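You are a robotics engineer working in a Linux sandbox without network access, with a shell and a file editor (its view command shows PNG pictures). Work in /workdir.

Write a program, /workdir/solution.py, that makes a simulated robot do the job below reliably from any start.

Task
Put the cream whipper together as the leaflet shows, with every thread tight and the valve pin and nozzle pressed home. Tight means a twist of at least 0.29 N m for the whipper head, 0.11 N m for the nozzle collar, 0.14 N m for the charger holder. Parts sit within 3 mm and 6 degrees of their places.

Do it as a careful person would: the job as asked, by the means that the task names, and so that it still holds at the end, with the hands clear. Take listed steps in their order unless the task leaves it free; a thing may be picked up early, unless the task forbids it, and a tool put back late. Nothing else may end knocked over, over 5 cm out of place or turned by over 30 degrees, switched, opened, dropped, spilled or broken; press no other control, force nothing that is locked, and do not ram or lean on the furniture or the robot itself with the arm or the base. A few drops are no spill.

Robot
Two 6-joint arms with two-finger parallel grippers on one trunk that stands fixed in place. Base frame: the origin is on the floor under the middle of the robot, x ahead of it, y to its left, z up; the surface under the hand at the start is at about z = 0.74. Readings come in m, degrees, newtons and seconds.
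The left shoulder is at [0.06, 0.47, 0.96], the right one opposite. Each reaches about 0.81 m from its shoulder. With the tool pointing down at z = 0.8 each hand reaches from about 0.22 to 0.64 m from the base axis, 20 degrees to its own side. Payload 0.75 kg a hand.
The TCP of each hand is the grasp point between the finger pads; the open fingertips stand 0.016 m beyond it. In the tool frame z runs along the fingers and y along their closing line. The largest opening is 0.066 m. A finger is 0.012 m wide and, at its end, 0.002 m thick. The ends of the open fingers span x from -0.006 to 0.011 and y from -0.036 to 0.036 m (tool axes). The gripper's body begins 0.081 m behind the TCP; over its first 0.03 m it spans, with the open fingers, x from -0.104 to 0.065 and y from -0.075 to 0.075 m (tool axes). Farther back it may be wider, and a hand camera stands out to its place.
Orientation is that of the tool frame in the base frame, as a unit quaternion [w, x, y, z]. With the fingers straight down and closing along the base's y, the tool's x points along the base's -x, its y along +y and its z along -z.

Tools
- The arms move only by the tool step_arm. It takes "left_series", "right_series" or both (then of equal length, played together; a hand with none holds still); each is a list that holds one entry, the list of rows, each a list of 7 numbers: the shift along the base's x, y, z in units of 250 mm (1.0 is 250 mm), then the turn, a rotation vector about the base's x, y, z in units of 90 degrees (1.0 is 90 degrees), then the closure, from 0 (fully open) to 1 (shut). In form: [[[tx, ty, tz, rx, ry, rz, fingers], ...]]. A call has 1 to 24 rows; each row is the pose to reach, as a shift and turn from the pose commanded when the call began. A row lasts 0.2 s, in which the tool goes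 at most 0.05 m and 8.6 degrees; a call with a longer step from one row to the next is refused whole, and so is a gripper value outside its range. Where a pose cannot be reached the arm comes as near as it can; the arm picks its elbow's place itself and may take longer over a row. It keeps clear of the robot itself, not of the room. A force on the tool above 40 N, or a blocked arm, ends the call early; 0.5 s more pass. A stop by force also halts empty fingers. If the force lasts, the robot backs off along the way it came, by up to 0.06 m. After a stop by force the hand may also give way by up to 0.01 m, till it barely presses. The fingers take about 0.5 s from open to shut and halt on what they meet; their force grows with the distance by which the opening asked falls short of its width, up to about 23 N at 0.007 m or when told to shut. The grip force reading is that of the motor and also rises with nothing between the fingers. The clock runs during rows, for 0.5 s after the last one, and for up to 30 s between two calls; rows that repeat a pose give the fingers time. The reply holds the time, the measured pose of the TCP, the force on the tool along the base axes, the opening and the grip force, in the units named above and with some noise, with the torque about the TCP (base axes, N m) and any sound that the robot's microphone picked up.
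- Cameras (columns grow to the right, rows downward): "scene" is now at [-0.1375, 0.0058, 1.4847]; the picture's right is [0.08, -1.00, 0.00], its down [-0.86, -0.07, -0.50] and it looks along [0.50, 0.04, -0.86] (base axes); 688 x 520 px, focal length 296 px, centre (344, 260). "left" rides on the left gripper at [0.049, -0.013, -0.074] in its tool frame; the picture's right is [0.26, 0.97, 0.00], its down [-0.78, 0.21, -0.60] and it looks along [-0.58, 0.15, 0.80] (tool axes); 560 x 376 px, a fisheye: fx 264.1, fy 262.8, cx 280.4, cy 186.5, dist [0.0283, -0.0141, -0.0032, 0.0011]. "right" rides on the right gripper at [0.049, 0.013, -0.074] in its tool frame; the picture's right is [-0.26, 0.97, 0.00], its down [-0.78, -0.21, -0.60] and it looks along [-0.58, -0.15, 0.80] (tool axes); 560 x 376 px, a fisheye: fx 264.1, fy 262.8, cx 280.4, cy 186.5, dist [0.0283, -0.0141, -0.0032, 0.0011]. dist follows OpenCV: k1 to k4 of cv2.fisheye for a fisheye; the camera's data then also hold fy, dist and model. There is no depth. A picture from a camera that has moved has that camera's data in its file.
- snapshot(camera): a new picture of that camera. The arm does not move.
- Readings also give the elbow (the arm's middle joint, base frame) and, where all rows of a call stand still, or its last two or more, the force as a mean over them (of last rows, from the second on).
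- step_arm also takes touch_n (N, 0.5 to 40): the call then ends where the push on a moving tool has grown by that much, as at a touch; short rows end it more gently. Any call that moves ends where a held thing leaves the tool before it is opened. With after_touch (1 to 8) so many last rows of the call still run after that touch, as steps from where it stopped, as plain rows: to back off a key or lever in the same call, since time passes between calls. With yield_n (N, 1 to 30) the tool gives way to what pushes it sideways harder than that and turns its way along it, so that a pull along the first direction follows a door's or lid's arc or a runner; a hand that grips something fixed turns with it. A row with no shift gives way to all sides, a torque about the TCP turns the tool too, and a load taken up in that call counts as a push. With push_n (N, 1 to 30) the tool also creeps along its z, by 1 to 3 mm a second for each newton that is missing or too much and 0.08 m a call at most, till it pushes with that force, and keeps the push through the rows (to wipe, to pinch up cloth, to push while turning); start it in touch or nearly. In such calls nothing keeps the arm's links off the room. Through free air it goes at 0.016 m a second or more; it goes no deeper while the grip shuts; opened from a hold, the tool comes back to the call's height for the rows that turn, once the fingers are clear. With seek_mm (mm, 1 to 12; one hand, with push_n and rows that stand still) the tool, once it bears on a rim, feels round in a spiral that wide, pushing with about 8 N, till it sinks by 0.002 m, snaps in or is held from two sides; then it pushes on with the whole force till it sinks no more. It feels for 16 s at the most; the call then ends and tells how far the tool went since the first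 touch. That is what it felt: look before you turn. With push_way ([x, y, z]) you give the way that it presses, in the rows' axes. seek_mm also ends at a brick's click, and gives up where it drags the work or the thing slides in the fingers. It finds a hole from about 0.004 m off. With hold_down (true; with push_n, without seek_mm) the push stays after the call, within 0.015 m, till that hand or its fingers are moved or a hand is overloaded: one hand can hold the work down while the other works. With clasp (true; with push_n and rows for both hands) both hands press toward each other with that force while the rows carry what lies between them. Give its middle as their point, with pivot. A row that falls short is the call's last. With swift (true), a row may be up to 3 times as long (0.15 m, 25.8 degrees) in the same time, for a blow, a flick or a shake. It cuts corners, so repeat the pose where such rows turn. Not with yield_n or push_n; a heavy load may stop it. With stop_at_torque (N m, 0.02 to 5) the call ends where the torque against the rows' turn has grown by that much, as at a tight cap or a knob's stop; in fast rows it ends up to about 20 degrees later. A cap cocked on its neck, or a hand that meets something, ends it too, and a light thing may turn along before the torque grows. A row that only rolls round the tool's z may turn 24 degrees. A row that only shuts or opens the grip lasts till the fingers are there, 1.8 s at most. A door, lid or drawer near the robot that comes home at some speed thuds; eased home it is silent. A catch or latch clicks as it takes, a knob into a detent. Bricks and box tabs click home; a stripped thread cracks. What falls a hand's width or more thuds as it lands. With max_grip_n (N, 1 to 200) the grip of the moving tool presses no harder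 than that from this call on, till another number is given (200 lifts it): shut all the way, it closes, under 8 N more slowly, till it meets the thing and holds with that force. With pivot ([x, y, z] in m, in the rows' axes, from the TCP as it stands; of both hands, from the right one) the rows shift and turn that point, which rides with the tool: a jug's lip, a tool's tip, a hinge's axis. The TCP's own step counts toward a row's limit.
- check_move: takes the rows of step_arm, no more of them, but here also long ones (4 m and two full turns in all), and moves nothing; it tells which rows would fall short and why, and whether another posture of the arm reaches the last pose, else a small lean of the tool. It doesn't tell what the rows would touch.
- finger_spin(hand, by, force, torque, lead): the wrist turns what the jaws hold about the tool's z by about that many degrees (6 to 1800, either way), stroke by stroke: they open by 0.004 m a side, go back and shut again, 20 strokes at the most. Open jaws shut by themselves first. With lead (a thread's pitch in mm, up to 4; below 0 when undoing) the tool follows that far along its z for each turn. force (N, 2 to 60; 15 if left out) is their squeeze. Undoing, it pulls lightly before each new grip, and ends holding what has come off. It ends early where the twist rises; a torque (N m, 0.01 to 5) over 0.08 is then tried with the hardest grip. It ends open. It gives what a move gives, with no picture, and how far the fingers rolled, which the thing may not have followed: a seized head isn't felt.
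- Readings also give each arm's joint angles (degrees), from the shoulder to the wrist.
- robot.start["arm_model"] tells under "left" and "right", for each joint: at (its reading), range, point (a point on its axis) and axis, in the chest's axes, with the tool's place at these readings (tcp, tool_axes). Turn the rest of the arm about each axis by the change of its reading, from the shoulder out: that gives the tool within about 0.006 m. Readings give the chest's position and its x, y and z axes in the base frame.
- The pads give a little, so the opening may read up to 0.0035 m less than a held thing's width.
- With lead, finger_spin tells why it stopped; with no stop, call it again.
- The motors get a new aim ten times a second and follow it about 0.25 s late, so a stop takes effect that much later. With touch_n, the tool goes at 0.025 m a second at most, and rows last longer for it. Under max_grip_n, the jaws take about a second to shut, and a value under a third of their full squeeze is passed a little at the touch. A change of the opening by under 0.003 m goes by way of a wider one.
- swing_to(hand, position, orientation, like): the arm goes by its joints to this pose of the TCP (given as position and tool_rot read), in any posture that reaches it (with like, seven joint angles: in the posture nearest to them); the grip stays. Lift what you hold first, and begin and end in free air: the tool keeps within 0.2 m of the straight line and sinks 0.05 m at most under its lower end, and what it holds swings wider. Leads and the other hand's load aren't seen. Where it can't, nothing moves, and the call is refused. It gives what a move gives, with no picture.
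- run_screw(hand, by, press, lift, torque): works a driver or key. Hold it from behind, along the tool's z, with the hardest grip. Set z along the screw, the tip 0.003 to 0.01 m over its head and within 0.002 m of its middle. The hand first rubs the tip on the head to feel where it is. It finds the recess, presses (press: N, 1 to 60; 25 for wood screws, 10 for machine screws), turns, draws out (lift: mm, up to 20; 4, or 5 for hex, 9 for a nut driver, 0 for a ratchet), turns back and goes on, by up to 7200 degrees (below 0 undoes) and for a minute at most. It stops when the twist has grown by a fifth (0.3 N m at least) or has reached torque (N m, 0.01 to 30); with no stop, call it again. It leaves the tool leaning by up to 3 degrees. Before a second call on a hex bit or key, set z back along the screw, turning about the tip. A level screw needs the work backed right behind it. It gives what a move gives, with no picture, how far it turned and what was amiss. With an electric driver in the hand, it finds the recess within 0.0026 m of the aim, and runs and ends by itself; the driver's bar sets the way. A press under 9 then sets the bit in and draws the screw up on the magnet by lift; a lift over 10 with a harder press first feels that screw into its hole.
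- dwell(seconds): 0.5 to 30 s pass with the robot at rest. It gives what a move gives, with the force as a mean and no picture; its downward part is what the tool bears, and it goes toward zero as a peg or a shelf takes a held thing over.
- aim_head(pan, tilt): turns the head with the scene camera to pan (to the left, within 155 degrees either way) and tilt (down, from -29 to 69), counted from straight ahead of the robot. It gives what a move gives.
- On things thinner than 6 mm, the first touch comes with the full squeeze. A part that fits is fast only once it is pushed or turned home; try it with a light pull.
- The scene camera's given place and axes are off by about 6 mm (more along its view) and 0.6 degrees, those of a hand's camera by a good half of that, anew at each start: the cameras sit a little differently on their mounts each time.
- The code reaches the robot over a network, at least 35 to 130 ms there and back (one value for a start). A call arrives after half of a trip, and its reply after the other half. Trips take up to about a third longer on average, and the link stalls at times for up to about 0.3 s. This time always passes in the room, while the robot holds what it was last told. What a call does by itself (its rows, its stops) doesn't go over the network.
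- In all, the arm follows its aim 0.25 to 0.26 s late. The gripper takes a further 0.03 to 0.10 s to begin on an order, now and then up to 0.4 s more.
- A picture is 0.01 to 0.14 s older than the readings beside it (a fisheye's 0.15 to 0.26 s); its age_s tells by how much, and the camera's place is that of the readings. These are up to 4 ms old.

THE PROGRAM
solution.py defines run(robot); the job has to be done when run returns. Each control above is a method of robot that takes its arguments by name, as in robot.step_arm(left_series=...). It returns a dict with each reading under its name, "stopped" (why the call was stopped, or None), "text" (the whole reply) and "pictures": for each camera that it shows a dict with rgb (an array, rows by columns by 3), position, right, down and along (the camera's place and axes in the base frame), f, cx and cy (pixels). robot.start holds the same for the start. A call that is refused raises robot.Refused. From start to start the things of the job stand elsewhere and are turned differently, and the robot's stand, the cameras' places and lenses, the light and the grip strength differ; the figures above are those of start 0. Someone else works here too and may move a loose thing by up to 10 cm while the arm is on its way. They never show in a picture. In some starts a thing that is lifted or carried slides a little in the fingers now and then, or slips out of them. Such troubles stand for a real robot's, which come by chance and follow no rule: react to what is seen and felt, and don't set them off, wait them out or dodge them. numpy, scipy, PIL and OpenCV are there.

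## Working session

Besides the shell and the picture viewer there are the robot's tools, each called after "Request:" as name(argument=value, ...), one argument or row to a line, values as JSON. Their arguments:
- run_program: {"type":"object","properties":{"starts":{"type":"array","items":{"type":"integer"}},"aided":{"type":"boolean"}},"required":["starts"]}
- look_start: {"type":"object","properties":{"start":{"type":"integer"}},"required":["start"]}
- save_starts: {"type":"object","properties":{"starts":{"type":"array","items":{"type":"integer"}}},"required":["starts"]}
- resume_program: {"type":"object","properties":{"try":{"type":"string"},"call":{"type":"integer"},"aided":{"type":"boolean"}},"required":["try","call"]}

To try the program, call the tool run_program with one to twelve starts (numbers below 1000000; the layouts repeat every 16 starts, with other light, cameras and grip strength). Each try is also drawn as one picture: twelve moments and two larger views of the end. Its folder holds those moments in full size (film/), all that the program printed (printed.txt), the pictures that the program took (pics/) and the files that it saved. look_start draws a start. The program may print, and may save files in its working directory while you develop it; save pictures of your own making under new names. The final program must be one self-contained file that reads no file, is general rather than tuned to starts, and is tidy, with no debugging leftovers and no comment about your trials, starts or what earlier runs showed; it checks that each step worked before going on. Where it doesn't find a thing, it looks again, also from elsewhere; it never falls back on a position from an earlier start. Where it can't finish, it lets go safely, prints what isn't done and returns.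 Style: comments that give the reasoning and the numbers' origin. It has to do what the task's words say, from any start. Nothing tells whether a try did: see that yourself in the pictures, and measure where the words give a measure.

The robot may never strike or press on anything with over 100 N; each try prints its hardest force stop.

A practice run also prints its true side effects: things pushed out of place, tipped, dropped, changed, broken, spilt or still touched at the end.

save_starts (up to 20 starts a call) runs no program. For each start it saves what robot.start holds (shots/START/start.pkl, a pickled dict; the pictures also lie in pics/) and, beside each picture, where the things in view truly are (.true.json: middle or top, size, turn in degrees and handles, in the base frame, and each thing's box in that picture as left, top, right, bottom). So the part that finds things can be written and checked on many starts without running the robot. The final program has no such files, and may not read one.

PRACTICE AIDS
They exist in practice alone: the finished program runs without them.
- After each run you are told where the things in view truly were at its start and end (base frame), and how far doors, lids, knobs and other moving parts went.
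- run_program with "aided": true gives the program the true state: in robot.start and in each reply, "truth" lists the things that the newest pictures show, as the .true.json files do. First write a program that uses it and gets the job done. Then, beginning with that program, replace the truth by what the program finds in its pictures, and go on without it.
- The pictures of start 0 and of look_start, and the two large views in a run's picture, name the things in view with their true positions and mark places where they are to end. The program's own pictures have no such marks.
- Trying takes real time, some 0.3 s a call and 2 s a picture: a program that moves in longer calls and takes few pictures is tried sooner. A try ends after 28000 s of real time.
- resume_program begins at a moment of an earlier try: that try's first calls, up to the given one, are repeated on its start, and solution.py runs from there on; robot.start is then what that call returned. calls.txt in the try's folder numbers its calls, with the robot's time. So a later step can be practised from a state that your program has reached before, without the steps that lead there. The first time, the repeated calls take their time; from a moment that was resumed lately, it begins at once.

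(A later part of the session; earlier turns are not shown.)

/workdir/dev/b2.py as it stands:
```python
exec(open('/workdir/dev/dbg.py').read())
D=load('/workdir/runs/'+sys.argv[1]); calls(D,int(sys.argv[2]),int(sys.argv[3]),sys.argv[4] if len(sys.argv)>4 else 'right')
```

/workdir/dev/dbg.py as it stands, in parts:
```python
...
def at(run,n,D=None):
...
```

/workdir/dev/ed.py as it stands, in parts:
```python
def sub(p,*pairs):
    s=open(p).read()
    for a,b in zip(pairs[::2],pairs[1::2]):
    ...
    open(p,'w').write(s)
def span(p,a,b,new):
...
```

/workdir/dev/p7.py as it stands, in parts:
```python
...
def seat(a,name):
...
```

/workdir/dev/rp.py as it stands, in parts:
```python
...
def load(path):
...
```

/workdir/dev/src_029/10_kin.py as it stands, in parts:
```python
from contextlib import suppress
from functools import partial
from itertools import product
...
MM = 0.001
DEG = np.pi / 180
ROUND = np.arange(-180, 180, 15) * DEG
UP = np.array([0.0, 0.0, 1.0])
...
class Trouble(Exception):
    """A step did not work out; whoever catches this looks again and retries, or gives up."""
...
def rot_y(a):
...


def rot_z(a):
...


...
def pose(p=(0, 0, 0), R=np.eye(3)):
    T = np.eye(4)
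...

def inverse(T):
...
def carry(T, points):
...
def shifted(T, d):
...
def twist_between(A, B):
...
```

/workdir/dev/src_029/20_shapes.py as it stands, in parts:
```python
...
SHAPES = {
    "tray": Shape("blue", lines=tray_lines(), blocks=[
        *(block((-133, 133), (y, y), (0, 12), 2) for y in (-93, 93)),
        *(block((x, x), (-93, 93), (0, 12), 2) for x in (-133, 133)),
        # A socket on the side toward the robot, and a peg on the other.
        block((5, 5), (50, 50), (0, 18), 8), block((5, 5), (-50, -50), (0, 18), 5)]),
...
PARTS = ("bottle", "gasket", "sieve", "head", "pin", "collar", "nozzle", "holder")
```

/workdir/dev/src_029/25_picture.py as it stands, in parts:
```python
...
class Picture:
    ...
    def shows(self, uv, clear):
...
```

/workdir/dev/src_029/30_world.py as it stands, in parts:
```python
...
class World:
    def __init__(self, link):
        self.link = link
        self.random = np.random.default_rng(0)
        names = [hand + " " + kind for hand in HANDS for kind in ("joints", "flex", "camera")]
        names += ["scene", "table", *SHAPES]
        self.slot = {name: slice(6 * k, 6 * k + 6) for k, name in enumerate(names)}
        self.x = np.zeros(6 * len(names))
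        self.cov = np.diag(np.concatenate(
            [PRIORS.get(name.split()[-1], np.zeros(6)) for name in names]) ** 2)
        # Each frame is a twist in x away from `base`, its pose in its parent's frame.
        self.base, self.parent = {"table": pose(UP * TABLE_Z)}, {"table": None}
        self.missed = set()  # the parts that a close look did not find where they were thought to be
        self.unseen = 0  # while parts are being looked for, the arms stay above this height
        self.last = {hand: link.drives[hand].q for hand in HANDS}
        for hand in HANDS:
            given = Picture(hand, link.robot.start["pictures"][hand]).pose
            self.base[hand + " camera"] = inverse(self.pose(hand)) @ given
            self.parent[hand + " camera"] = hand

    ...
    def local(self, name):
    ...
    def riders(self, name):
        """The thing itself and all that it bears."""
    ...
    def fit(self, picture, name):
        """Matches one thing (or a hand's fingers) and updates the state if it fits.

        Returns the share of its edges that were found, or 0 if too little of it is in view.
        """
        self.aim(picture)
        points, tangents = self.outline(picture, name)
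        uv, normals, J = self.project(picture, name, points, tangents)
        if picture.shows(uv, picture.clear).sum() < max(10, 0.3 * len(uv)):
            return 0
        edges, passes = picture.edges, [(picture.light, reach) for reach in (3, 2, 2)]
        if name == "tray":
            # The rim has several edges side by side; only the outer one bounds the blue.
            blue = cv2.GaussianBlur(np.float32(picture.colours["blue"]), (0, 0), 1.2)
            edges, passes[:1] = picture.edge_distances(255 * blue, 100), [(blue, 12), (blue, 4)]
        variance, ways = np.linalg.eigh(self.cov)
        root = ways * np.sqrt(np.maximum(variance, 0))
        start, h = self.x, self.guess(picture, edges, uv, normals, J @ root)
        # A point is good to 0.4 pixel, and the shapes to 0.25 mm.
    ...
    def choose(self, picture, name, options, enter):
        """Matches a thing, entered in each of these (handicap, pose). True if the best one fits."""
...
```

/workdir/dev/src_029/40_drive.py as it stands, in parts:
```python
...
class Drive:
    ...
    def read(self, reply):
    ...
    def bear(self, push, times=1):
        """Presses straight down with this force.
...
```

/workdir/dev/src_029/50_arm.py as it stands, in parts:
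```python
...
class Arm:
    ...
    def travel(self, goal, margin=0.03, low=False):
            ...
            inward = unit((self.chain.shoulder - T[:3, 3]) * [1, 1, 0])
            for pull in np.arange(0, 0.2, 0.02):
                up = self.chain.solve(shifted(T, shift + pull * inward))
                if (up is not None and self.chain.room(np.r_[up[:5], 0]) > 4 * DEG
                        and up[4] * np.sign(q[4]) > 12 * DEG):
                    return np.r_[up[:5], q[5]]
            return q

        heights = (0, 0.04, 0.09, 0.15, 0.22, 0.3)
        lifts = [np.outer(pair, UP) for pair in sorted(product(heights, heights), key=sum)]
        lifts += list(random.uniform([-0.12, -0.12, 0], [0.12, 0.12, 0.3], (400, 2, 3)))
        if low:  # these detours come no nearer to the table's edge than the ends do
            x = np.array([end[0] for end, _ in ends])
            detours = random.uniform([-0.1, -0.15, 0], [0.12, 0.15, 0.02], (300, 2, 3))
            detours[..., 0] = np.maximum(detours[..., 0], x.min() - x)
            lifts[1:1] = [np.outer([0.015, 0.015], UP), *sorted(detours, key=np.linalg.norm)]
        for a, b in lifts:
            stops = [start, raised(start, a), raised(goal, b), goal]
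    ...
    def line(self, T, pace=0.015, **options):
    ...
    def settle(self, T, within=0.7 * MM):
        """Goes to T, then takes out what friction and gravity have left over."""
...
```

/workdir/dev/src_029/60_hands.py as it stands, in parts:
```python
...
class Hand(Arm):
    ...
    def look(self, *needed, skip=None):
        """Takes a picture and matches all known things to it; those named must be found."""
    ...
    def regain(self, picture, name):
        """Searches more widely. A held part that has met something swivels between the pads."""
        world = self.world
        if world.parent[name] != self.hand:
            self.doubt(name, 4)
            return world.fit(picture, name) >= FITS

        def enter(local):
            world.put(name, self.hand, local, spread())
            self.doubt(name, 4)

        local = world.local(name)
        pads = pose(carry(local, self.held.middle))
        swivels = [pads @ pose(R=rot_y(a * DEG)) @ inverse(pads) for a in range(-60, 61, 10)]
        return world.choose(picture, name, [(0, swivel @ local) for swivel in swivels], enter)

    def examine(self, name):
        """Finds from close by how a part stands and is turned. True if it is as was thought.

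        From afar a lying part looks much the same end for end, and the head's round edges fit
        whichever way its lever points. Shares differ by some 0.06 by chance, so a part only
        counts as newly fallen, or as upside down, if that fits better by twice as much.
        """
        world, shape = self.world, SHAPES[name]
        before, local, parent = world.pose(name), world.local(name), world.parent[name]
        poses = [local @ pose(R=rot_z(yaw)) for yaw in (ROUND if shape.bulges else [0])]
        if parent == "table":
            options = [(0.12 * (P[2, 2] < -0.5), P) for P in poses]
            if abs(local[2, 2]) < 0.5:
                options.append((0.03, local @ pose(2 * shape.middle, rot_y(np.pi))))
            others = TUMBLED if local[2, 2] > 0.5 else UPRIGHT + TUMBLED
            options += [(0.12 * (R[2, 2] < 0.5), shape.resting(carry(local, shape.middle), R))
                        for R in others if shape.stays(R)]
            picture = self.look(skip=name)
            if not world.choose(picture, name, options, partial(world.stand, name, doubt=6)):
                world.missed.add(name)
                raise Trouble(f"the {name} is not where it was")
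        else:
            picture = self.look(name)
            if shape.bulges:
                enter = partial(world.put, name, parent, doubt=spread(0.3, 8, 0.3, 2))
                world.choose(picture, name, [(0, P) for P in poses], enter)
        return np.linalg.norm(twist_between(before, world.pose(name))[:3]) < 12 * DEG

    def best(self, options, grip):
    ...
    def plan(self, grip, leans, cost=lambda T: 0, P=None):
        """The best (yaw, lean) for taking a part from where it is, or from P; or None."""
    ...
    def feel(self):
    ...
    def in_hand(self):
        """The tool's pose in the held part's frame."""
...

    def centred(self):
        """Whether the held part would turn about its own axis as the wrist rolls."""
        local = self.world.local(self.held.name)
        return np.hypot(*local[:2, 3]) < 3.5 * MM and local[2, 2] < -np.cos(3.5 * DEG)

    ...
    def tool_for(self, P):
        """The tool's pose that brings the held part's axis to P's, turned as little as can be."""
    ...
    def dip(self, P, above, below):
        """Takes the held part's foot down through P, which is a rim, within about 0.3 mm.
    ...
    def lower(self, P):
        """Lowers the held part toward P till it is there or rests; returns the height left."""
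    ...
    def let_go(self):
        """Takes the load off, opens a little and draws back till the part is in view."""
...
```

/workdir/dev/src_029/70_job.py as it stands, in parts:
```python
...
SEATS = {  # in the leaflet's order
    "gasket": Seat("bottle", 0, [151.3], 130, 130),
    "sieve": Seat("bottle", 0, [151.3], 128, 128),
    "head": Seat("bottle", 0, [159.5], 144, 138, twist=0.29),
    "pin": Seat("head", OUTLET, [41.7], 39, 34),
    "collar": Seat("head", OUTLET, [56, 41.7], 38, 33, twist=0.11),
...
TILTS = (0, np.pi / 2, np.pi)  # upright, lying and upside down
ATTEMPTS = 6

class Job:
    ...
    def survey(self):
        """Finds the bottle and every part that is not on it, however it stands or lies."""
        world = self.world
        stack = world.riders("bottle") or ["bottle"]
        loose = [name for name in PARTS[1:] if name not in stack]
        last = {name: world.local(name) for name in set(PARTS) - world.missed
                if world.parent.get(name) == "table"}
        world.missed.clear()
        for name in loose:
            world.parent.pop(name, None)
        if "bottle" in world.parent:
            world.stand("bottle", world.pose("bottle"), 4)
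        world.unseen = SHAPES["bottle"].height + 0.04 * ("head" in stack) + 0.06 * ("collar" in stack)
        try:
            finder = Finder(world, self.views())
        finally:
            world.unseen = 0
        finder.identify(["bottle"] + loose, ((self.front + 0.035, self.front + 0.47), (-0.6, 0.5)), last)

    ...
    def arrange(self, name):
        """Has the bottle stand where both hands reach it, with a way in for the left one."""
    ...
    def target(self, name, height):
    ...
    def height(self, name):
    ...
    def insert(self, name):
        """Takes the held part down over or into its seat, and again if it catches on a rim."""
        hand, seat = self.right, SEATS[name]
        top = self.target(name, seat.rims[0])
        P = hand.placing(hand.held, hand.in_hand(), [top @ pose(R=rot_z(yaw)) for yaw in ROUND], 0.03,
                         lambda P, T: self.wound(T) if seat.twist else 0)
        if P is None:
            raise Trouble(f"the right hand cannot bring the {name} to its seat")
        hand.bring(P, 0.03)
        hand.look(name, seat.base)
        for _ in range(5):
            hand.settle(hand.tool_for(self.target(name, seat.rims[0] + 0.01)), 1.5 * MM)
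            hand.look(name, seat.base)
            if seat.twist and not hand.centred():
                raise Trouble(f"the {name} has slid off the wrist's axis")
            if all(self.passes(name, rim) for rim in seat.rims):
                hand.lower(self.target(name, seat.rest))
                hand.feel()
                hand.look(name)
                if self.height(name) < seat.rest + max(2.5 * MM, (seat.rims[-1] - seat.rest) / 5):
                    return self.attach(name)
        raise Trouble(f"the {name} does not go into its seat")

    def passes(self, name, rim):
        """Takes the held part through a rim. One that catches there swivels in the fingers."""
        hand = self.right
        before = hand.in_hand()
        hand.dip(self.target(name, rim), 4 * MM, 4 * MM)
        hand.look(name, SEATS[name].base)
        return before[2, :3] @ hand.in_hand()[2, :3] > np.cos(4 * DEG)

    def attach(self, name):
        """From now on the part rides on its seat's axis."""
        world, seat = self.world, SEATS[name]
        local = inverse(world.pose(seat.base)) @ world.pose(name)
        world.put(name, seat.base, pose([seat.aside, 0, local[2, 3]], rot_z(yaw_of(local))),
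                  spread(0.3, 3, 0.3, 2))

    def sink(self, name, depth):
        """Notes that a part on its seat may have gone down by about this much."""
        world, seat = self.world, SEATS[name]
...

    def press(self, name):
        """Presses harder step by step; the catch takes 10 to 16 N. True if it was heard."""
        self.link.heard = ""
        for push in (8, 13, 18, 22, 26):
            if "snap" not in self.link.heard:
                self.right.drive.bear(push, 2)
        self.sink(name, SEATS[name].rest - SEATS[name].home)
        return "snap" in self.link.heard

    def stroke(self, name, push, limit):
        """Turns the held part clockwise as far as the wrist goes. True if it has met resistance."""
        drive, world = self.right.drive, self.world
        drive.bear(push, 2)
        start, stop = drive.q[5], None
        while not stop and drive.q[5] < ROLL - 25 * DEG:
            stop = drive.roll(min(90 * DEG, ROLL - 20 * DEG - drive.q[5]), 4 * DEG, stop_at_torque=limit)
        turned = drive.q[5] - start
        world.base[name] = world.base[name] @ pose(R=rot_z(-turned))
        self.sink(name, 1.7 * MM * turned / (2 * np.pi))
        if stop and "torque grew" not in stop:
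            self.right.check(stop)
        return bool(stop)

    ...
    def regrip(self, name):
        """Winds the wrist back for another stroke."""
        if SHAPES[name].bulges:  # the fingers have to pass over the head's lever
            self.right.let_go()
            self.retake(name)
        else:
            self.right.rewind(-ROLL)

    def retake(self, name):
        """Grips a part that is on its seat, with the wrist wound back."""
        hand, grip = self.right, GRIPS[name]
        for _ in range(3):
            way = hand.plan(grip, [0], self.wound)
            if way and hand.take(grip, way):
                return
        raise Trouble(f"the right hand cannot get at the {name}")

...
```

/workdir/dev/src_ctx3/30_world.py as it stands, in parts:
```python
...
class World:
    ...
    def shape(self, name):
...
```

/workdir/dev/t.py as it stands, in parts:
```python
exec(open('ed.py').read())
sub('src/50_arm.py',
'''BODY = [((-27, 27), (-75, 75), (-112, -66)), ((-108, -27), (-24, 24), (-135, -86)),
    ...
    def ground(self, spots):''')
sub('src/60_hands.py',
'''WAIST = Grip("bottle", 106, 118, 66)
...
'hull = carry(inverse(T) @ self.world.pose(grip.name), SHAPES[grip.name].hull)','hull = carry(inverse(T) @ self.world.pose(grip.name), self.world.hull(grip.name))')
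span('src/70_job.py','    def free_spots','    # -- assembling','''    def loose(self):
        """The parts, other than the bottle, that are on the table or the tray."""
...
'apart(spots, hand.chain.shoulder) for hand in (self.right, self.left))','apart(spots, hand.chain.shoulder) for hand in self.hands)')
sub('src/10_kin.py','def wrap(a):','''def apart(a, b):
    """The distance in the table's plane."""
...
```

```bash
cd /workdir; grep -n -A32 "===== pin" runs/029_start72/notes.txt | cut -c1-190; grep -h "DONE pin" runs/02[7-9]_*/notes.txt | cut -c1-120; tail -3 runs/029_start72/notes.txt | cut -c1-200
```

```text
148:334 133s 27m ===== pin
149-334 133s 27m take right pin [-60. -15.]
150-336 134s 27m   look r rig 1.00 bot 0.88 col 0.96
151-336 134s 27m   choose True [0.96] pin est[ 358 -114  752] t0 true[ 356 -112  751] t0 y-158
152-339 134s 27m   look r *pin 0.93 col 0.91
153-342 134s 27m   taken w 10.5 miss [ 0.4  1.  -1.5]
154-344 135s 27m   look r *pin 0.99 hol 0.73
155-344 135s 27m   lifted [ 4.  -0.1 24.9] axis [-0.24 -0.01 -0.97]
156-346 136s 28m   look r *hea 0.75 gas 0.73 *pin 0.89 bot 0.90 col 0.93 hol 0.88
157-348 137s 28m   look r *hea 0.75 gas 0.70 *pin 0.96 bot 0.87 col 0.93 hol 0.96
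158-355 138s 28m   look r *hea 0.76 gas 0.65 *pin 0.98 bot 0.91 col 0.95 hol 0.94
159-355 138s 28m   passes True [ 0.4 -0.7 -3.5] F [-2.  -3.5  1.9]
160-355 138s 28m   lowered left -0.8 F [-2.  -3.5  1.9]
161-356 138s 28m   look r hea 0.77 gas 0.68 *pin 0.98 bot 0.90 col 0.95 hol 0.92
162-356 138s 28m   attach pin [-13.4  -0.4  38.1] pin est[ 311 -188  928] t0 true[ 309 -184  930] t5 y-159
163-366 138s 29m   pressed F [ 2.4  2.9 27.8]
164-371 139s 29m   look r rig 1.00 hea 0.75 gas 0.71 *pin 0.88 bot 0.86 col 0.93 hol 0.91
165-371 139s 29m DONE pin h 35.1 pin est[ 311 -188  925] t0 true[ 309 -185  926] t4 y-159 | bottle est[ 322 -195  816] t0 true[ 321 -192  816] t0 y82
166-371 139s 29m ===== collar
167-371 139s 29m take right collar [-90.   0.]
168-373 140s 29m   look r rig 1.00
169-373 143s 29m   choose True [0.78 0.64 0.64] collar est[ 447 -238  760] t0 true[ 446 -234  760] t0 y47
170-376 143s 29m   look r *col 0.85
171-381 143s 29m   taken w 22.7 miss [-0.4 -0.2 -0.2]
172-383 144s 29m   look r bot 1.00 *col 0.86
173-383 144s 29m   lifted [-0.6 -0.  30.2] axis [-0.  0. -1.]
174-387 145s 30m   look r *col 0.93 *hea 0.81 bot 0.84 pin 0.85
175-389 146s 30m   look r *hea 0.82 *col 0.87 bot 0.90
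176-396 146s 30m   look r *hea 0.77 *col 0.90 bot 0.86
177-396 146s 30m   passes True [-0.3 -0.1 -3.6] F [-0.6 -1.4  1. ]
178-399 147s 30m   look r *hea 0.79 *col 0.91 bot 0.84
179-399 147s 30m   passes True [-0.  -0.  -4.1] F [-0.5 -1.2  0.9]
180-399 147s 30m   lowered left -0.4 F [-0.5 -1.2  0.9]
578 195s 37m DONE pin h 33.5 pin est[ 404 -163  922] t1 true[ 399 -158  924] t4 y-37 | bottle est[ 410 -151  815] t0 tru
364 107s 26m DONE pin h 33.7 pin est[ 354 -148  923] t0 true[ 346 -147  923] t0 y50 | bottle est[ 348 -135  816] t0 true
314 95s 24m DONE pin h 33.0 pin est[ 303 -214  922] t1 true[ 302 -212  923] t1 y-59 | bottle est[ 307 -200  815] t0 true
380 121s 28m DONE pin h 33.5 pin est[ 359 -171  924] t0 true[ 354 -173  923] t1 y120 | bottle est[ 349 -181  817] t0 tru
413 136s 30m DONE pin h 33.1 pin est[300 -53 924] t0 true[298 -50 923] t0 y119 | bottle est[289 -44 817] t0 true[287 -41
475 126s 37m DONE pin h 33.0 pin est[ 348 -127  922] t1 true[ 346 -128  923] t0 y17 | bottle est[ 334 -125  815] t0 true
479 152s 32m DONE pin h 34.3 pin est[ 401 -152  925] t1 true[ 402 -142  923] t1 y114 | bottle est[ 408 -139  814] t0 tru
404 121s 29m DONE pin h 32.9 pin est[ 406 -145  921] t0 true[ 401 -142  923] t0 y70 | bottle est[ 418 -138  814] t0 true
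514 150s 33m DONE pin h 33.3 pin est[ 330 -174  923] t0 true[ 324 -175  923] t0 y-106 | bottle est[ 341 -184  816] t0 tr
370 155s 29m DONE pin h 32.8 pin est[ 290 -214  923] t1 true[ 294 -215  923] t0 y-126 | bottle est[ 296 -202  816] t0 tr
495 211s 36m DONE pin h 36.5 pin est[ 382 -158  919] t0 true[ 375 -155  923] t4 y-17 | bottle est[ 373 -170  814] t0 tru
486 173s 36m DONE pin h 32.8 pin est[ 398 -136  923] t0 true[ 394 -131  923] t2 y-6 | bottle est[ 406 -148  815] t0 true
340 117s 29m DONE pin h 32.8 pin est[ 334 -162  923] t0 true[ 332 -160  923] t1 y-164 | bottle est[ 341 -149  816] t0 tr
367 125s 28m DONE pin h 33.7 pin est[ 329 -194  924] t0 true[ 322 -196  923] t1 y130 | bottle est[ 327 -180  815] t0 tru
371 139s 29m DONE pin h 35.1 pin est[ 311 -188  925] t0 true[ 309 -185  926] t4 y-159 | bottle est[ 322 -195  816] t0 tr
509 186s 36m DONE pin h 33.1 pin est[ 408 -160  921] t0 true[ 408 -153  923] t0 y60 | bottle est[ 413 -146  814] t0 true
401 140s 30m DONE pin h 32.8 pin est[ 404 -153  922] t0 true[ 400 -150  923] t0 y67 | bottle est[ 412 -142  815] t0 true
665 175s 59m   tighten True 32:0.07 32:0.21 34:0.23 35:0.25 37:0.23 38:0.24 40:0.23 41:0.24 43:0.23 44:0.23 46:0.17 47:0.18 49:0.14 50:0.12 52:0.09 54:0.07 56:-0.06 58:-0.00 58:0.08 60:0.05 61:0.13 62
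681 178s 61m   look r rig 0.99 hea 0.63 noz 0.50 col 0.56 *hol 0.82 bot 0.82 tra 0.95
681 178s 61m DONE holder h 31.1 holder est[ 333 -209  953] t0 true[ 333 -206  954] t0 y-18 | bottle est[ 322 -200  816] t0 true[ 319 -197  816] t0 y79
```

```bash
cd /workdir/dev; export OMP_NUM_THREADS=1 OPENBLAS_NUM_THREADS=1; python3 b2.py 029_start72 355 368 | cut -c1-200; cat > /tmp/t72.py <<'E'
exec(open('/workdir/dev/dbg.py').read())
D=pickle.load(open('/workdir/runs/029_start72/log.pkl','rb'))
prev=None
for k,e in enumerate(D['log']):
    for t in e['r'].get('truth',[]) or []:
        if t['name']=='valve pin' and k>352:
            s=(round(t['centre'][2],3),t['tilt'])
            if s!=prev: print(k+1,t['centre'],t['tilt'],t['foot_top_z'])
            prev=s
for k in range(354,410):
    r=D['log'][k]['r']
    if r.get('heard'): print(k+1,r['heard'])
E
python3 /tmp/t72.py | head -30; grep -h "HEARD" ../runs/029_start72/notes.txt;  grep -n "tighten" ../runs/029_start72/notes.txt | cut -c1-500; for r in ../runs/02[89]_*; do awk '/===== pin/{p=1} /===== collar/{p=0} p&&/HEARD|pressed|attach/{print FILENAME, $0}' $r/notes.txt | cut -c9-150; done
```

```text
355 snap right
356 snap right
357 step_ 5 [ 307.1 -181.8  940.3] [ 56.91  13.07  97.88 -14.75  78.24 122.39] a-q [ 0.02 -0.51 -0.42  0.14  0.03 -0.02] F [0.2, -0.1, 7.1] w 0.0105 
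358 step_ 5 [ 307.  -181.8  940.2] [ 56.92  13.12  97.83 -14.74  78.32 122.34] a-q [-0.03 -0.13  0.04  0.23  0.15  0.03] F [-0.4, -1.1, 5.4] w 0.0105 
359 step_ 5 [ 307.3 -182.   938.8] [ 56.88  13.21  97.99 -14.78  78.07 122.27] a-q [-0.01 -0.16 -0.09  0.28  0.39  0.1 ] F [1.5, 3.9, 11.3] w 0.0105 
360 step_ 5 [ 307.3 -181.9  938.5] [ 56.9   13.25  98.   -14.81  78.04 122.29] a-q [-0.06  0.32  0.24  0.42  0.42  0.08] F [0.2, -0.2, 10.4] w 0.0105 
361 step_ 5 [ 307.4 -181.7  938.3] [ 56.91  13.34  97.93 -14.81  78.08 122.29] a-q [0.02 0.33 0.19 0.48 0.07 0.08] F [0.6, 1.4, 16.3] w 0.0105 
362 step_ 5 [ 307.4 -181.7  938.1] [ 56.9   13.31  97.99 -14.81  77.97 122.3 ] a-q [0.01 0.87 0.41 0.58 0.09 0.07] F [-0.7, -0.5, 20.8] w 0.0105 
363 step_ 5 [ 307.5 -181.6  938.1] [ 56.91  13.4   97.89 -14.82  78.09 122.19] a-q [ 0.03  0.9   0.52  0.63 -0.15  0.18] F [-2.9, -4.4, 17.9] w 0.0105 
364 step_ 5 [ 307.4 -181.8  938. ] [ 56.9   13.41  97.89 -14.81  78.14 122.32] a-q [ 0.06  0.97  0.59  0.66 -0.15  0.05] F [-1.3, 0.3, 23.1] w 0.0105 
365 step_ 5 [ 307.3 -181.9  937.9] [ 56.88  13.43  97.88 -14.75  78.18 122.29] a-q [0.04 1.25 0.99 0.7  0.11 0.08] F [1.7, 3.8, 28.3] w 0.0105 
366 step_ 5 [ 307.5 -181.6  937.9] [ 56.94  13.61  97.67 -14.87  78.42 122.2 ] a-q [ 0.04  1.27  1.34  0.96 -0.13  0.17] F [2.4, 2.9, 27.8] w 0.0105 
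367 step_ 5 [ 307.4 -181.3  938.2] [ 56.95  13.59  97.62 -14.8   78.42 122.32] a-q [ 0.11  1.12  1.11  0.87 -0.39  0.05] F [-1.0, -1.4, 1.9] w 0.011 
368 step_ 3 [ 306.9 -180.8  938.3] [ 56.98  13.58  97.58 -14.65  78.44 122.31] a-q [ 0.08 -0.78 -0.05  0.21 -0.33  0.07] F [-0.4, -0.2, 0.0] w 0.0218 
354 [0.309, -0.184, 0.93] 5 [0.918, 0.942]
357 [0.309, -0.184, 0.928] 5 [0.917, 0.94]
359 [0.308, -0.185, 0.927] 5 [0.915, 0.939]
361 [0.308, -0.184, 0.926] 5 [0.915, 0.938]
364 [0.308, -0.184, 0.926] 6 [0.914, 0.938]
368 [0.309, -0.185, 0.926] 4 [0.915, 0.938]
398 [0.309, -0.185, 0.926] 3 [0.915, 0.938]
400 [0.309, -0.184, 0.927] 4 [0.915, 0.938]
401 [0.309, -0.184, 0.926] 4 [0.915, 0.938]
402 [0.308, -0.186, 0.926] 3 [0.915, 0.938]
508 159s 42m HEARD snap
144:318 125s 25m   tighten True 122:-0.06 122:0.15 122:0.36 123:0.46 125:0.50 126:0.45 129:0.24 131:0.21 132:0.21 133:0.27 134:0.45 135:0.49 136:0.51 138:0.53 137:0.06
197:462 152s 38m   tighten True -21:0.05 -20:0.23 -19:0.18 -17:0.25 -17:0.03
264:665 175s 59m   tighten True 32:0.07 32:0.21 34:0.23 35:0.25 37:0.23 38:0.24 40:0.23 41:0.24 43:0.23 44:0.23 46:0.17 47:0.18 49:0.14 50:0.12 52:0.09 54:0.07 56:-0.06 58:-0.00 58:0.08 60:0.05 61:0.13 62:0.24 63:0.27 65:0.22 66:0.29 66:0.00
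028_start48/notes.txt 563 194s 36m   attach pin [-14.9  -0.6  37.8] pin est[ 405 -165  926] t2 true[ 399 -158  929] t2 y-36
028_start48/notes.txt 573 194s 36m   pressed F [-1.3 -2.1 23.7]
028_start49/notes.txt 355 107s 26m   attach pin [-13.2   0.1  39.2] pin est[ 355 -147  928] t0 true[ 346 -147  928] t1 y50
028_start49/notes.txt 359 107s 26m HEARD snap
028_start49/notes.txt 359 107s 26m   pressed F [ 1.2  2.1 10.7]
028_start51/notes.txt 305 95s 23m   attach pin [-13.6  -0.3  38.3] pin est[ 304 -213  927] t1 true[ 302 -212  931] t1 y-60
028_start51/notes.txt 309 95s 24m HEARD snap
028_start51/notes.txt 309 95s 24m   pressed F [ 2.9  2.2 12.5]
028_start52/notes.txt 369 120s 28m   attach pin [-14.5   0.2  37.8] pin est[ 360 -171  929] t4 true[ 354 -173  929] t6 y119
028_start52/notes.txt 374 120s 28m HEARD snap
028_start52/notes.txt 375 120s 28m   pressed F [-1.5 -1.6 17.3]
028_start53/notes.txt 404 135s 30m   attach pin [-13.9  -0.5  38.2] pin est[301 -52 929] t0 true[298 -49 930] t1 y119
028_start53/notes.txt 407 135s 30m HEARD snap
028_start53/notes.txt 408 135s 30m   pressed F [ 1.8  2.8 13.5]
028_start54/notes.txt 466 125s 37m   attach pin [-14.5   0.2  39.5] pin est[ 348 -127  928] t0 true[ 346 -128  930] t0 y17
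028_start54/notes.txt 469 125s 37m HEARD snap
028_start54/notes.txt 470 125s 37m   pressed F [ 0.1 -0.3 12.1]
028_start57/notes.txt 412 140s 29m   attach pin [-13.6   2.6  38. ] pin est[ 401 -151  929] t0 true[ 402 -142  932] t2 y114
028_start57/notes.txt 416 140s 30m HEARD snap
028_start57/notes.txt 416 140s 30m   pressed F [1.3 1.6 7.6]
028_start57/notes.txt 474 151s 32m   pressed F [-3.1 -2.6 23.4]
028_start58/notes.txt 395 120s 28m   attach pin [-13.7   0.2  38.1] pin est[ 407 -145  927] t1 true[ 401 -142  930] t0 y70
028_start58/notes.txt 398 120s 28m HEARD snap
028_start58/notes.txt 399 120s 28m   pressed F [-0.1 -0.3 13.5]
028_start59/notes.txt 503 149s 33m   attach pin [-14.    0.1  37.7] pin est[ 330 -174  928] t0 true[ 323 -175  929] t2 y-106
028_start59/notes.txt 508 149s 33m HEARD snap
028_start59/notes.txt 509 149s 33m   pressed F [-0.1 -0.7 14.9]
029_start60/notes.txt 374 147s 31m   attach pin [-14.1   1.1  39.1] pin est[ 364 -151  930] t0 true[ 356 -146  930] t38 y-170
029_start60/notes.txt 384 147s 31m   pressed F [-2.3 -0.5 24.5]
029_start60/notes.txt 386 147s 31m HEARD thud
029_start61/notes.txt 374 164s 32m   attach pin [-13.9  -0.3  39. ] pin est[334 -90 929] t0 true[321 -91 932] t47 y5
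029_start61/notes.txt 384 164s 33m   pressed F [-0.6 -0.1 26. ]
029_start61/notes.txt 432 175s 35m HEARD thud
029_start62/notes.txt 359 154s 28m   attach pin [-14.2  -0.8  38.8] pin est[ 290 -215  929] t0 true[ 294 -215  929] t1 y-126
029_start62/notes.txt 364 154s 28m HEARD snap
029_start62/notes.txt 365 154s 29m   pressed F [-0.6  0.7 16.2]
029_start63/notes.txt 486 210s 36m   attach pin [-15.5  -0.   40.5] pin est[ 383 -157  923] t0 true[ 376 -154  927] t4 y-17
029_start63/notes.txt 490 210s 36m HEARD snap
029_start63/notes.txt 490 210s 36m   pressed F [ 0.4  1.5 10.3]
029_start64/notes.txt 477 173s 36m   attach pin [-14.1  -0.8  39.5] pin est[ 398 -136  930] t1 true[ 394 -130  931] t3 y-6
029_start64/notes.txt 480 173s 36m HEARD snap
029_start64/notes.txt 481 173s 36m   pressed F [-1.2 -1.  11. ]
029_start66/notes.txt 331 117s 29m   attach pin [-13.9   0.2  39.7] pin est[ 334 -161  930] t0 true[ 332 -160  929] t1 y-164
029_start66/notes.txt 334 117s 29m HEARD snap
029_start66/notes.txt 335 117s 29m   pressed F [-1.2 -1.8 10.3]
029_start71/notes.txt 358 125s 28m   attach pin [-13.9  -0.3  39. ] pin est[ 329 -193  929] t1 true[ 322 -196  931] t1 y130
029_start71/notes.txt 361 125s 28m HEARD snap
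029_start71/notes.txt 362 125s 28m   pressed F [ 1.3  0.2 10.8]
029_start72/notes.txt 356 138s 28m   attach pin [-13.4  -0.4  38.1] pin est[ 311 -188  928] t0 true[ 309 -184  930] t5 y-159
029_start72/notes.txt 366 138s 29m   pressed F [ 2.4  2.9 27.8]
029_start73/notes.txt 500 185s 36m   attach pin [-14.1   0.2  38.9] pin est[ 407 -159  927] t0 true[ 407 -153  930] t1 y60
029_start73/notes.txt 504 185s 36m HEARD snap
029_start73/notes.txt 504 185s 36m   pressed F [-3.2 -0.6  6.1]
029_start74/notes.txt 392 139s 30m   attach pin [-14.6  -0.   37.6] pin est[ 404 -153  926] t0 true[ 400 -150  929] t2 y67
029_start74/notes.txt 395 139s 30m HEARD snap
029_start74/notes.txt 396 139s 30m   pressed F [-1.5 -0.7 12.1]
```

```bash
cd /workdir/dev; export OMP_NUM_THREADS=1 OPENBLAS_NUM_THREADS=1; cat > /tmp/t72.py <<'E'
exec(open('/workdir/dev/dbg.py').read())
import glob,re
for run in sys.argv[1:]:
    D=load('/workdir/runs/'+run)
    notes=open('/workdir/runs/'+run+'/notes.txt').read()
    b=int(re.findall(r'(\d+) \d+s \d+m   attach pin',notes)[0])
    a=max(int(n) for n in re.findall(r'(\d+) \d+s \d+m take right pin',notes) if int(n)<b)
    out=[]
    for k in range(a,b+1):
        e=D['log'][k-1]
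        if e['tool']=='snapshot':
            t=[t for f in D['log'][:k] for t in (f['r'].get('truth') or []) if t['name']=='valve pin'][-1]
            _,J,W,p=at(run,k,D)
            P=W.pose('pin'); l=W.local('pin')
            out.append('%d true%d est%.1f sw%.1f,%.1f z%d'%(k,t['tilt'],np.arccos(min(1,P[2,2]))/DEG,np.arcsin(l[0,2])/DEG,np.arcsin(l[1,2])/DEG,t['centre'][2]*1000))
    print(run[-2:],' | '.join(out))
E
python3 /tmp/t72.py 029_start72 029_start63 029_start64 028_start52 028_start48 029_start74 028_start59
```

```text
72 334 true0 est0.0 sw-0.0,0.0 z751 | 336 true0 est0.0 sw-0.0,0.0 z751 | 339 true0 est0.0 sw-0.0,-0.0 z751 | 344 true1 est0.6 sw-15.1,-0.0 z776 | 346 true1 est0.2 sw-14.2,-0.8 z963 | 348 true2 est0.2 sw-14.3,-1.0 z942 | 355 true5 est0.9 sw-16.1,-0.9 z930 | 356 true5 est0.6 sw-16.4,-1.1 z930
63 461 true0 est0.0 sw-0.0,0.0 z751 | 464 true0 est0.0 sw-0.0,-0.0 z751 | 469 true0 est0.1 sw-0.3,0.0 z776 | 471 true1 est0.3 sw0.5,0.1 z960 | 473 true1 est0.1 sw1.0,0.0 z938 | 483 true6 est0.1 sw1.7,0.1 z929 | 486 true4 est0.7 sw0.8,0.3 z927
64 453 true0 est0.0 sw-0.0,0.0 z751 | 456 true0 est0.0 sw0.0,-0.0 z751 | 465 true0 est0.3 sw0.1,-0.0 z778 | 467 true1 est0.2 sw-1.4,-0.2 z957 | 470 true2 est0.1 sw-1.8,-0.2 z944 | 476 true3 est1.0 sw-2.4,-0.3 z931 | 477 true3 est1.7 sw-1.7,-0.1 z931
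52 347 true0 est0.0 sw-0.0,-0.0 z751 | 350 true0 est0.0 sw-0.0,-0.0 z751 | 355 true1 est0.5 sw-0.1,0.0 z774 | 357 true0 est0.2 sw-0.2,-0.2 z961 | 359 true0 est0.1 sw-0.4,-0.1 z943 | 368 true6 est0.6 sw8.2,0.5 z929 | 369 true6 est3.6 sw5.2,0.4 z929
48 541 true0 est0.0 sw-0.0,0.0 z751 | 545 true0 est0.0 sw0.0,0.0 z751 | 553 true0 est0.2 sw-15.0,-0.0 z776 | 555 true1 est0.1 sw-14.5,-0.8 z961 | 557 true1 est0.1 sw-14.4,-0.8 z942 | 562 true2 est0.9 sw-14.2,-0.6 z929 | 563 true2 est1.8 sw-16.2,-0.4 z929
74 372 true0 est0.0 sw-0.0,-0.0 z751 | 375 true0 est0.0 sw0.0,0.0 z751 | 381 true1 est0.2 sw-0.3,-0.0 z775 | 383 true1 est0.1 sw-0.4,0.0 z960 | 385 true1 est0.1 sw0.2,0.1 z943 | 389 true1 est0.5 sw-0.1,-0.0 z932 | 392 true2 est0.1 sw-0.7,-0.2 z929
59 479 true0 est0.0 sw0.0,-0.0 z751 | 482 true0 est0.0 sw0.0,0.0 z751 | 491 true0 est0.1 sw-0.3,0.0 z776 | 493 true0 est0.2 sw-0.1,0.1 z961 | 495 true0 est0.2 sw-0.4,0.3 z942 | 501 true0 est0.9 sw-1.3,0.2 z931 | 503 true2 est0.1 sw-2.4,0.1 z929
```

```bash
cd /workdir/dev; for r in ../runs/02[789]_*; do awk '/===== nozzle/{p=1} /===== holder/{p=0} p&&/HEARD/{h=h" "$5} p&&/DONE/{print FILENAME, h, $7,$13,$14,$15,$16,$17}' $r/notes.txt | cut -c9-150; done; cat /tmp/pd.py; cat c1.py | head -30; cat dry.py | head -80
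```

```text
028_start48/notes.txt  snap 28.3 t0 true[ 393 -165 955]
028_start49/notes.txt  snap 29.1 t0 true[ 349 -148 954]
028_start51/notes.txt  snap 27.8 t0 true[ 303 -215 954]
028_start52/notes.txt  snap 27.6 t0 true[ 353 -176 954]
028_start54/notes.txt  snap 28.3 t0 true[ 352 -127 954]
028_start57/notes.txt  snap 28.4 t0 true[ 401 -144 955]
028_start58/notes.txt  snap 28.8 t0 true[ 398 -147 954]
028_start59/notes.txt  snap 27.6 t0 true[ 322 -179 954]
029_start62/notes.txt  snap 28.0 t0 true[ 293 -219 954]
029_start63/notes.txt  snap 29.6 t0 true[ 377 -156 955]
029_start64/notes.txt  snap 27.7 t0 true[ 394 -132 954]
029_start66/notes.txt  snap 29.3 t0 true[ 330 -163 955]
029_start71/notes.txt  snap 28.2 t0 true[ 318 -201 954]
029_start72/notes.txt  snap 26.9 t0 true[ 307 -189 954]
029_start73/notes.txt  snap 26.4 t0 true[ 411 -152 954]
029_start74/notes.txt  snap 29.2 t0 true[ 402 -148 954]
src=open('/workdir/dev/dbg.py').read(); exec(src)
import inspect,textwrap
code=open('/workdir/dev/src/30_world.py').read()
i=code.index('    def fit('); j=code.index('    def choose(')
f=textwrap.dedent(code[i:j]).replace("    if share >= FITS:","    if name=='pin': print('   n',len(uv),'shown',shown.sum(),'found',(shown&found).sum(),'hits',hits.sum(),'hh %.1f'%(h@h),'share %.2f'%share)\n    if share >= FITS:").replace("        return 0\n","        name=='pin' and print('   few',len(uv),picture.shows(uv, picture.clear).sum())\n        return 0\n")
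exec(f); World.fit=fit
ims=[]
for run,ns in (('029_start60',(359,361,363)),('029_start61',(356,358,361)),('028_start52',(355,357,359)),('029_start66',(314,316,318))):
    D=load('/workdir/runs/'+run)
    for n in ns:
        _,J,W,p=at('',n,D); H=J.right; H.held=GRIPS['pin']; H.snapshot=lambda:p
        L=W.local('pin'); print(run,n,(L[:3,3]*1000).round(1),L[:3,2],'sd',np.sqrt(np.diag(W.cov)[W.slot['pin']])/np.r_[[DEG]*3,[MM]*3])
        H.doubt('pin',1)
        pts,_=W.outline(p,'pin'); pts=carry(W.pose('pin'),pts); ok=p.shows(p.pixels(pts),p.clear)
        rgb=p.rgb; p.rgb=np.where(p.clear[...,None]>0,rgb,rgb//2+np.uint8([30,0,30]))
        C=carry(W.pose('right'),[0,0,.016]); im=virt(p,C,.02,300,pts[ok],gam=.7); cv2.putText(im,'%s %d'%(run[-2:],n),(3,14),0,.5,(255,255,0),1); ims.append(im)
        W.fit(p,'pin'); L=W.local('pin'); print('   ->',(L[:3,3]*1000).round(1),L[:3,2])
save('a.png',grid(ims,6))
# rim passages: estimate vs truth
exec(open('/workdir/dev/dbg.py').read())
import re
rows=[]
for d in sorted(sum([glob.glob('/workdir/runs/%s_start*'%r) for r in sys.argv[1:]],[])):
    D=pickle.load(open(d+'/log.pkl','rb')); L=D['log']; ST={}
    f=open(d+'/pics.bin','rb')
    while f.peek(1):
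        k,pics,st=pickle.load(f); ST[k]=st
    ks=sorted(ST); name=None; lines=open(d+'/notes.txt').read().split('\n')
    for i,l in enumerate(lines):
        m=re.search(r'===== (\w+)',l)
        if m: name=m[1]
        m=re.match(r'(\d+) .*passes (\w+) \[(.*?)\] F \[(.*?)\]',l)
        if m:
            n=int(m[1])-1; j=ks.index(n)
            def loc(st):
                W=World.__new__(World); sl=6*(8+list(SHAPES).index(name)); return twisted(st['base'][name],st['x'][sl:sl+6]),st['parent'][name]
            a,_=loc(ST[n]); b,par=loc(ST[ks[j+1]])
            sw=np.arccos(min(1,a[:3,2]@b[:3,2]))/DEG if par=='right' else -1
            T={t['name']:t for t in L[n]['r']['truth']}; t=T.get(NAMES[name],{})
            nx=[re.sub(r'^\d+ \d+s \d+m +','',x)[:34] for x in lines[i+1:i+5] if re.search('lowered|attach|TROUBLE',x)]
            rows.append((name,d[-2:],n+1,m[2],m[3],m[4].split()[-1],'sw%.1f'%sw,'t%s'%t.get('tilt'),nx))
for r in sorted(rows,key=lambda r:PARTS.index(r[0])): print(*r)
# kinematics-only dry run of the planning on saved layouts
exec(open('/workdir/dev/dbg.py').read())
import json,traceback
EV=[]; DK=[]
def _follow(s,path,*a,**k):
    if a and abs(a[0]-PACE*.6)<1e-9: z=[s.chain.forward(q)[:3,3] for q in path]; OUT.append('h%d/%d'%(1000*(max(p[2] for p in z)-z[0][2])+25,100*np.linalg.norm(np.diff(z,axis=0),axis=1).sum()))
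    s.q=np.array(path[-1]); EV.append(('m',s.hand,np.array(path)))
    for q in np.array(path)[::2]:
        _,j,T=s.chain.frames(q); P=np.vstack([carry(T,SKIN),T[:3,3],j[3]-[.02,0,.02]]); DK.append((P[:,::2]-DECK).max(1).min())
Drive.follow=_follow
def _swing(s,q): s.q=np.array(q)
Drive.swing=_swing
Drive.bear=lambda s,*a:None
def _roll(s,a,*b,**k): s.q=s.q+np.eye(6)[5]*a
Drive.roll=_roll
def _grip(s,o,**k): s.width=max(o,.001)
Drive.grip=_grip
def _feel(s): s.drive.width=s.held.width
Hand.feel=_feel; Hand.look=lambda s,*a,**k:None; Hand.examine=lambda s,n:True
def _stroke(s,n,*a):
    s.right.drive.q[5]=145*DEG; s.world.base[n]=s.world.base[n]@pose(R=rot_z(s.world.random.uniform(0,6.28))); s.sink(n,.002); return s.height(n)<SEATS[n].home+1e-4
Job.stroke=_stroke; Job.tighten=lambda s,n:True; Job.survey=lambda s:None
def _press(s,n): s.sink(n,1)
Job.press=_press
OUT=[]
_rel=Job.relocate
def rel(s,n,sp): 
    r=_rel(s,n,sp); r and OUT.append(n[:3]+('I' if s.world.pose(n)[2,2]<-.9 else 'L' if s.world.pose(n)[2,2]<.9 else '')); return r
Job.relocate=rel
def truth(k): return pickle.load(open('/workdir/dev/truth.pkl','rb'))[k]
def setup(k,seed=0):
    st=pickle.load(open('/workdir/shots/%d/start.pkl'%k,'rb')); J=Job(types.SimpleNamespace(start=st)); W=J.world; T=truth(k); rng=np.random.default_rng(seed*100+k)
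    for h in HANDS: W.x[W.slot[h+' joints']]=rng.normal(size=6)*[1,1,1,2.5,2,3]*DEG*(seed>0)
    W.put('tray','table',tpose('tray',T['tray'])@pose([0,0,-tpose('tray',T['tray'])[2,3]],rot_z(np.pi)),spread())
    for n in ('leaflet',)+PARTS:
        t=T[n]
        P=tpose(n,t) if t['tilt']<45 or n=='leaflet' else SHAPES[n].resting(np.r_[t['centre'][:2],0],rot_z(t['yaw']*DEG-np.pi/2)@rot_y(np.pi/2))
        W.stand(n,P,0)
    J.front=[.249,.227,.271,.217,.221,.25,.259,.25,.26,.236,.25,.267,.243,.25,.226,.223][k]
    return J,rng
def scatter(J,rng,n,R,near=None,far=.1):
    W=J.world
    for _ in range(2000):
        c=(near if near is not None else W.pose(n)[:3,3])*[1,1,0]+np.r_[rng.uniform(-far,far,2),0]
        P=SHAPES[n].resting(c+UP*W.ground(c),R)
        pts=carry(W.pose('table')@P,SHAPES[n].hull); 
        if c[0]>J.front+.04 and Room(W,'left',W.riders(n)).distances(np.vstack([pts,pts.mean(0)])).min()>.008: W.stand(n,P,0); return
def go(J,hook=None):
    OUT.clear(); DK.clear(); t0=time.time(); J.left.park(); J.right.park()
    try:
        for n in SEATS:
            if hook: hook(n)
            J.mount(n)
            if n=='gasket': OUT.append(str(J.world.pose('bottle')[:2,3].round(2)))
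        J.free_hands(); r='ok'
    except Trouble as e: r='FAIL %s %s bot %s: %s @ %s'%(n,J.world.pose(n)[:3,3].round(3),J.world.pose('bottle')[:2,3].round(3),e,' '.join(f.name for f in traceback.extract_tb(e.__traceback__)[1:]))
    return '%s | %s | %.0fs deck %.0f'%(r,' '.join(OUT),time.time()-t0,min(DK)*1000)
if __name__=='__main__':
    mode,seed=sys.argv[1],int(sys.argv[2])
    for k in map(int,sys.argv[3:]):
        J,rng=setup(k,seed); tag=''; hook=None
        if mode=='move':
            for n in rng.choice(PARTS,2): scatter(J,rng,n,J.world.pose(n)[:3,:3])
        if mode=='bottle':
            who=PARTS[1+(k+seed)%7]; tag=who
            def hook(n):
                if n==who: scatter(J,rng,'bottle',J.world.pose('bottle')[:3,:3],far=.07)
        if mode=='drop':
            who=PARTS[(k+seed)%8]; R=[np.eye(3)] [0] if who=='gasket' else TUMBLED[0] if who=='head' or (who=='sieve' and rng.random()<.5) else TUMBLED[rng.integers(1,25)]; tag=who
            def hook(n):
                if n==who or (who=='bottle' and n=='gasket'): scatter(J,rng,who,R,J.world.pose('bottle')[:3,3],.16)
        print(k,tag,go(J,hook),flush=True)
```

```bash
cd /workdir/dev; export OMP_NUM_THREADS=1 OPENBLAS_NUM_THREADS=1; cat > /tmp/e1.py <<'E'
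from ed import *
sub('src/10_kin.py','from contextlib import suppress\n','from collections import Counter\nfrom contextlib import suppress\n')
sub('src/30_world.py',
'''        if picture.shows(uv, picture.clear).sum() < max(10, 0.3 * len(uv)):
            return 0
''','''        held = self.parent.get(name) == picture.camera  # then the fingers may hide most of it
        if picture.shows(uv, picture.clear).sum() < max(10, 0 if held else 0.3 * len(uv)):
            return 0
''',
'''        self.missed = set()  # the parts that a close look did not find where they were thought to be
''','''        self.missed = Counter()  # how many close looks in a row have not found each part
''')
sub('src/60_hands.py',
'''        swivels = [pads @ pose(R=rot_y(a * DEG)) @ inverse(pads) for a in range(-60, 61, 10)]
        return world.choose(picture, name, [(0, swivel @ local) for swivel in swivels], enter)
''','''        # Something fits by chance among many poses, so a swivel has to fit clearly better.
        options = [(0.15 * (a != 0) + abs(a) / 400, pads @ pose(R=rot_y(a * DEG)) @ inverse(pads) @ local)
                   for a in sorted(range(-60, 61, 10), key=abs)]
        return world.choose(picture, name, options, enter)
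''',
'''        poses = [local @ pose(R=rot_z(yaw)) for yaw in (ROUND if shape.bulges else [0])]
''','''        poses = [local @ pose(R=rot_z(yaw)) for yaw in (ROUND if shape.bulges else [0])]
        world.missed[name] += 1
''',
'''                world.missed.add(name)
''','',
'''        return np.linalg.norm(twist_between(before, world.pose(name))[:3]) < 12 * DEG
''','''        del world.missed[name]
        return np.linalg.norm(twist_between(before, world.pose(name))[:3]) < 12 * DEG
''')
sub('src/50_arm.py',
'''        heights = (0, 0.04, 0.09, 0.15, 0.22, 0.3)
''','''        heights = (0, 0.025, 0.05, 0.08, 0.12, 0.17, 0.23, 0.3)
''')
sub('src/70_job.py',
'''        stack = world.riders("bottle") or ["bottle"]
        loose = [name for name in PARTS[1:] if name not in stack]
        last = {name: world.local(name) for name in set(PARTS) - world.missed
                if world.parent.get(name) == "table"}
        world.missed.clear()
''','''        # A part that was missed once on its seat may only have moved with the bottle.
        stack = [name for name in world.riders("bottle") if world.missed[name] < 2]
        loose = [name for name in PARTS[1:] if name not in stack]
        last = {name: world.local(name) for name in PARTS
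                if world.parent.get(name) == "table" and not world.missed[name]}
''','ATTEMPTS = 6','ATTEMPTS = 8')
span('src/70_job.py','''        hand.look(name, seat.base)
        for _ in range(5):''','    def attach(','''        hand.look(name, seat.base)
        gripped = hand.in_hand()
        for _ in range(7):
            hand.settle(hand.tool_for(self.target(name, seat.rims[0] + 0.01)), 1.5 * MM)
            hand.look(name, seat.base)
            if hand.swivel(gripped) > 12 * DEG or (seat.twist and not hand.centred()):
                raise Trouble(f"the {name} has slid in the fingers")
            if all(self.passes(name, rim) for rim in seat.rims):
                hand.lower(self.target(name, seat.rest))
                hand.feel()
                hand.look(name)
                if self.height(name) < seat.rest + max(2.5 * MM, (seat.rims[-1] - seat.rest) / 5):
                    return self.attach(name)
            # A cocked part would lever the bottle over if the hand turned before it is clear.
            low = carry(self.world.pose(name), SHAPES[name].hull)[:, 2].min()
            hand.line(shifted(hand.pose(), UP * max(0, top[2, 3] + 6 * MM - low)), 0.003)
            hand.look(name, seat.base)
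        raise Trouble(f"the {name} does not go into its seat")

    def passes(self, name, rim):
        """Takes the held part through a rim.

        One that catches there stays high and pushes back, or it swivels in the fingers.
        """
        hand, before = self.right, self.right.in_hand()
        hand.dip(self.target(name, rim), 4 * MM, 4 * MM)
        hand.look(name, SEATS[name].base)
        stuck = self.height(name) > rim - 1.3 * MM and hand.drive.force[2] > 5
        return not stuck and hand.swivel(before) < (1.5 if SHAPES[name].radius > 0.02 else 4) * DEG

''')
sub('src/60_hands.py','''    def centred(self):''','''    def swivel(self, before):
        """How far the held part's axis has tipped in the fingers since `in_hand` gave `before`."""
        return np.arccos(min(1, before[2, :3] @ self.in_hand()[2, :3]))

    def centred(self):''')
span('src/70_job.py','    def press(','    def stroke(','''    def press(self, name):
        """Presses harder step by step; the catch takes 10 to 16 N. True once it has been heard.

        A part that has swivelled between the pads jams. A new grip across the last one rights it.
        """
        hand = self.right
        for again in range(4):
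            if again:
                closing = hand.pose()[:3, 1]
                hand.let_go()
                self.retake(name, lambda T: 2 * abs(T[:3, 1] @ closing))
            for push in (8, 13, 18, 22, 26):
                if "snap" not in self.link.heard:
                    hand.drive.bear(push, 2)
            self.sink(name, SEATS[name].rest - SEATS[name].home)
            if "snap" in self.link.heard:
                return True
        return False

''')
sub('src/70_job.py',
'''            self.right.let_go()
            self.retake(name)
''','''            self.right.let_go()
            self.retake(name, self.wound)
''',
'''    def retake(self, name):
        """Grips a part that is on its seat, with the wrist wound back."""''',
'''    def retake(self, name, cost):
        """Grips a part that is on its seat, in the tool pose that costs least."""''',
'way = hand.plan(grip, [0], self.wound)','way = hand.plan(grip, [0], cost)',
'''            self.retake(name)
        else:
            self.arrange(name)
''','''            self.retake(name, self.wound)
        else:
            self.link.heard = ""
            self.arrange(name)
''')
E
PYTHONPATH=. python3 /tmp/e1.py; python3 c1.py 029 028 | awk '{print}' | grep -v "^$" | cut -c1-110 | awk '$1=="gasket"||$1=="sieve"||$1=="head"' | sed 's/\[.*//' | sort -k1,1 -s | awk '{print $1,$2,$4,$(NF-4),$(NF-3),$(NF-2),$(NF-1),$NF}' | column -c 200
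```

```text
bash: column: command not found
```

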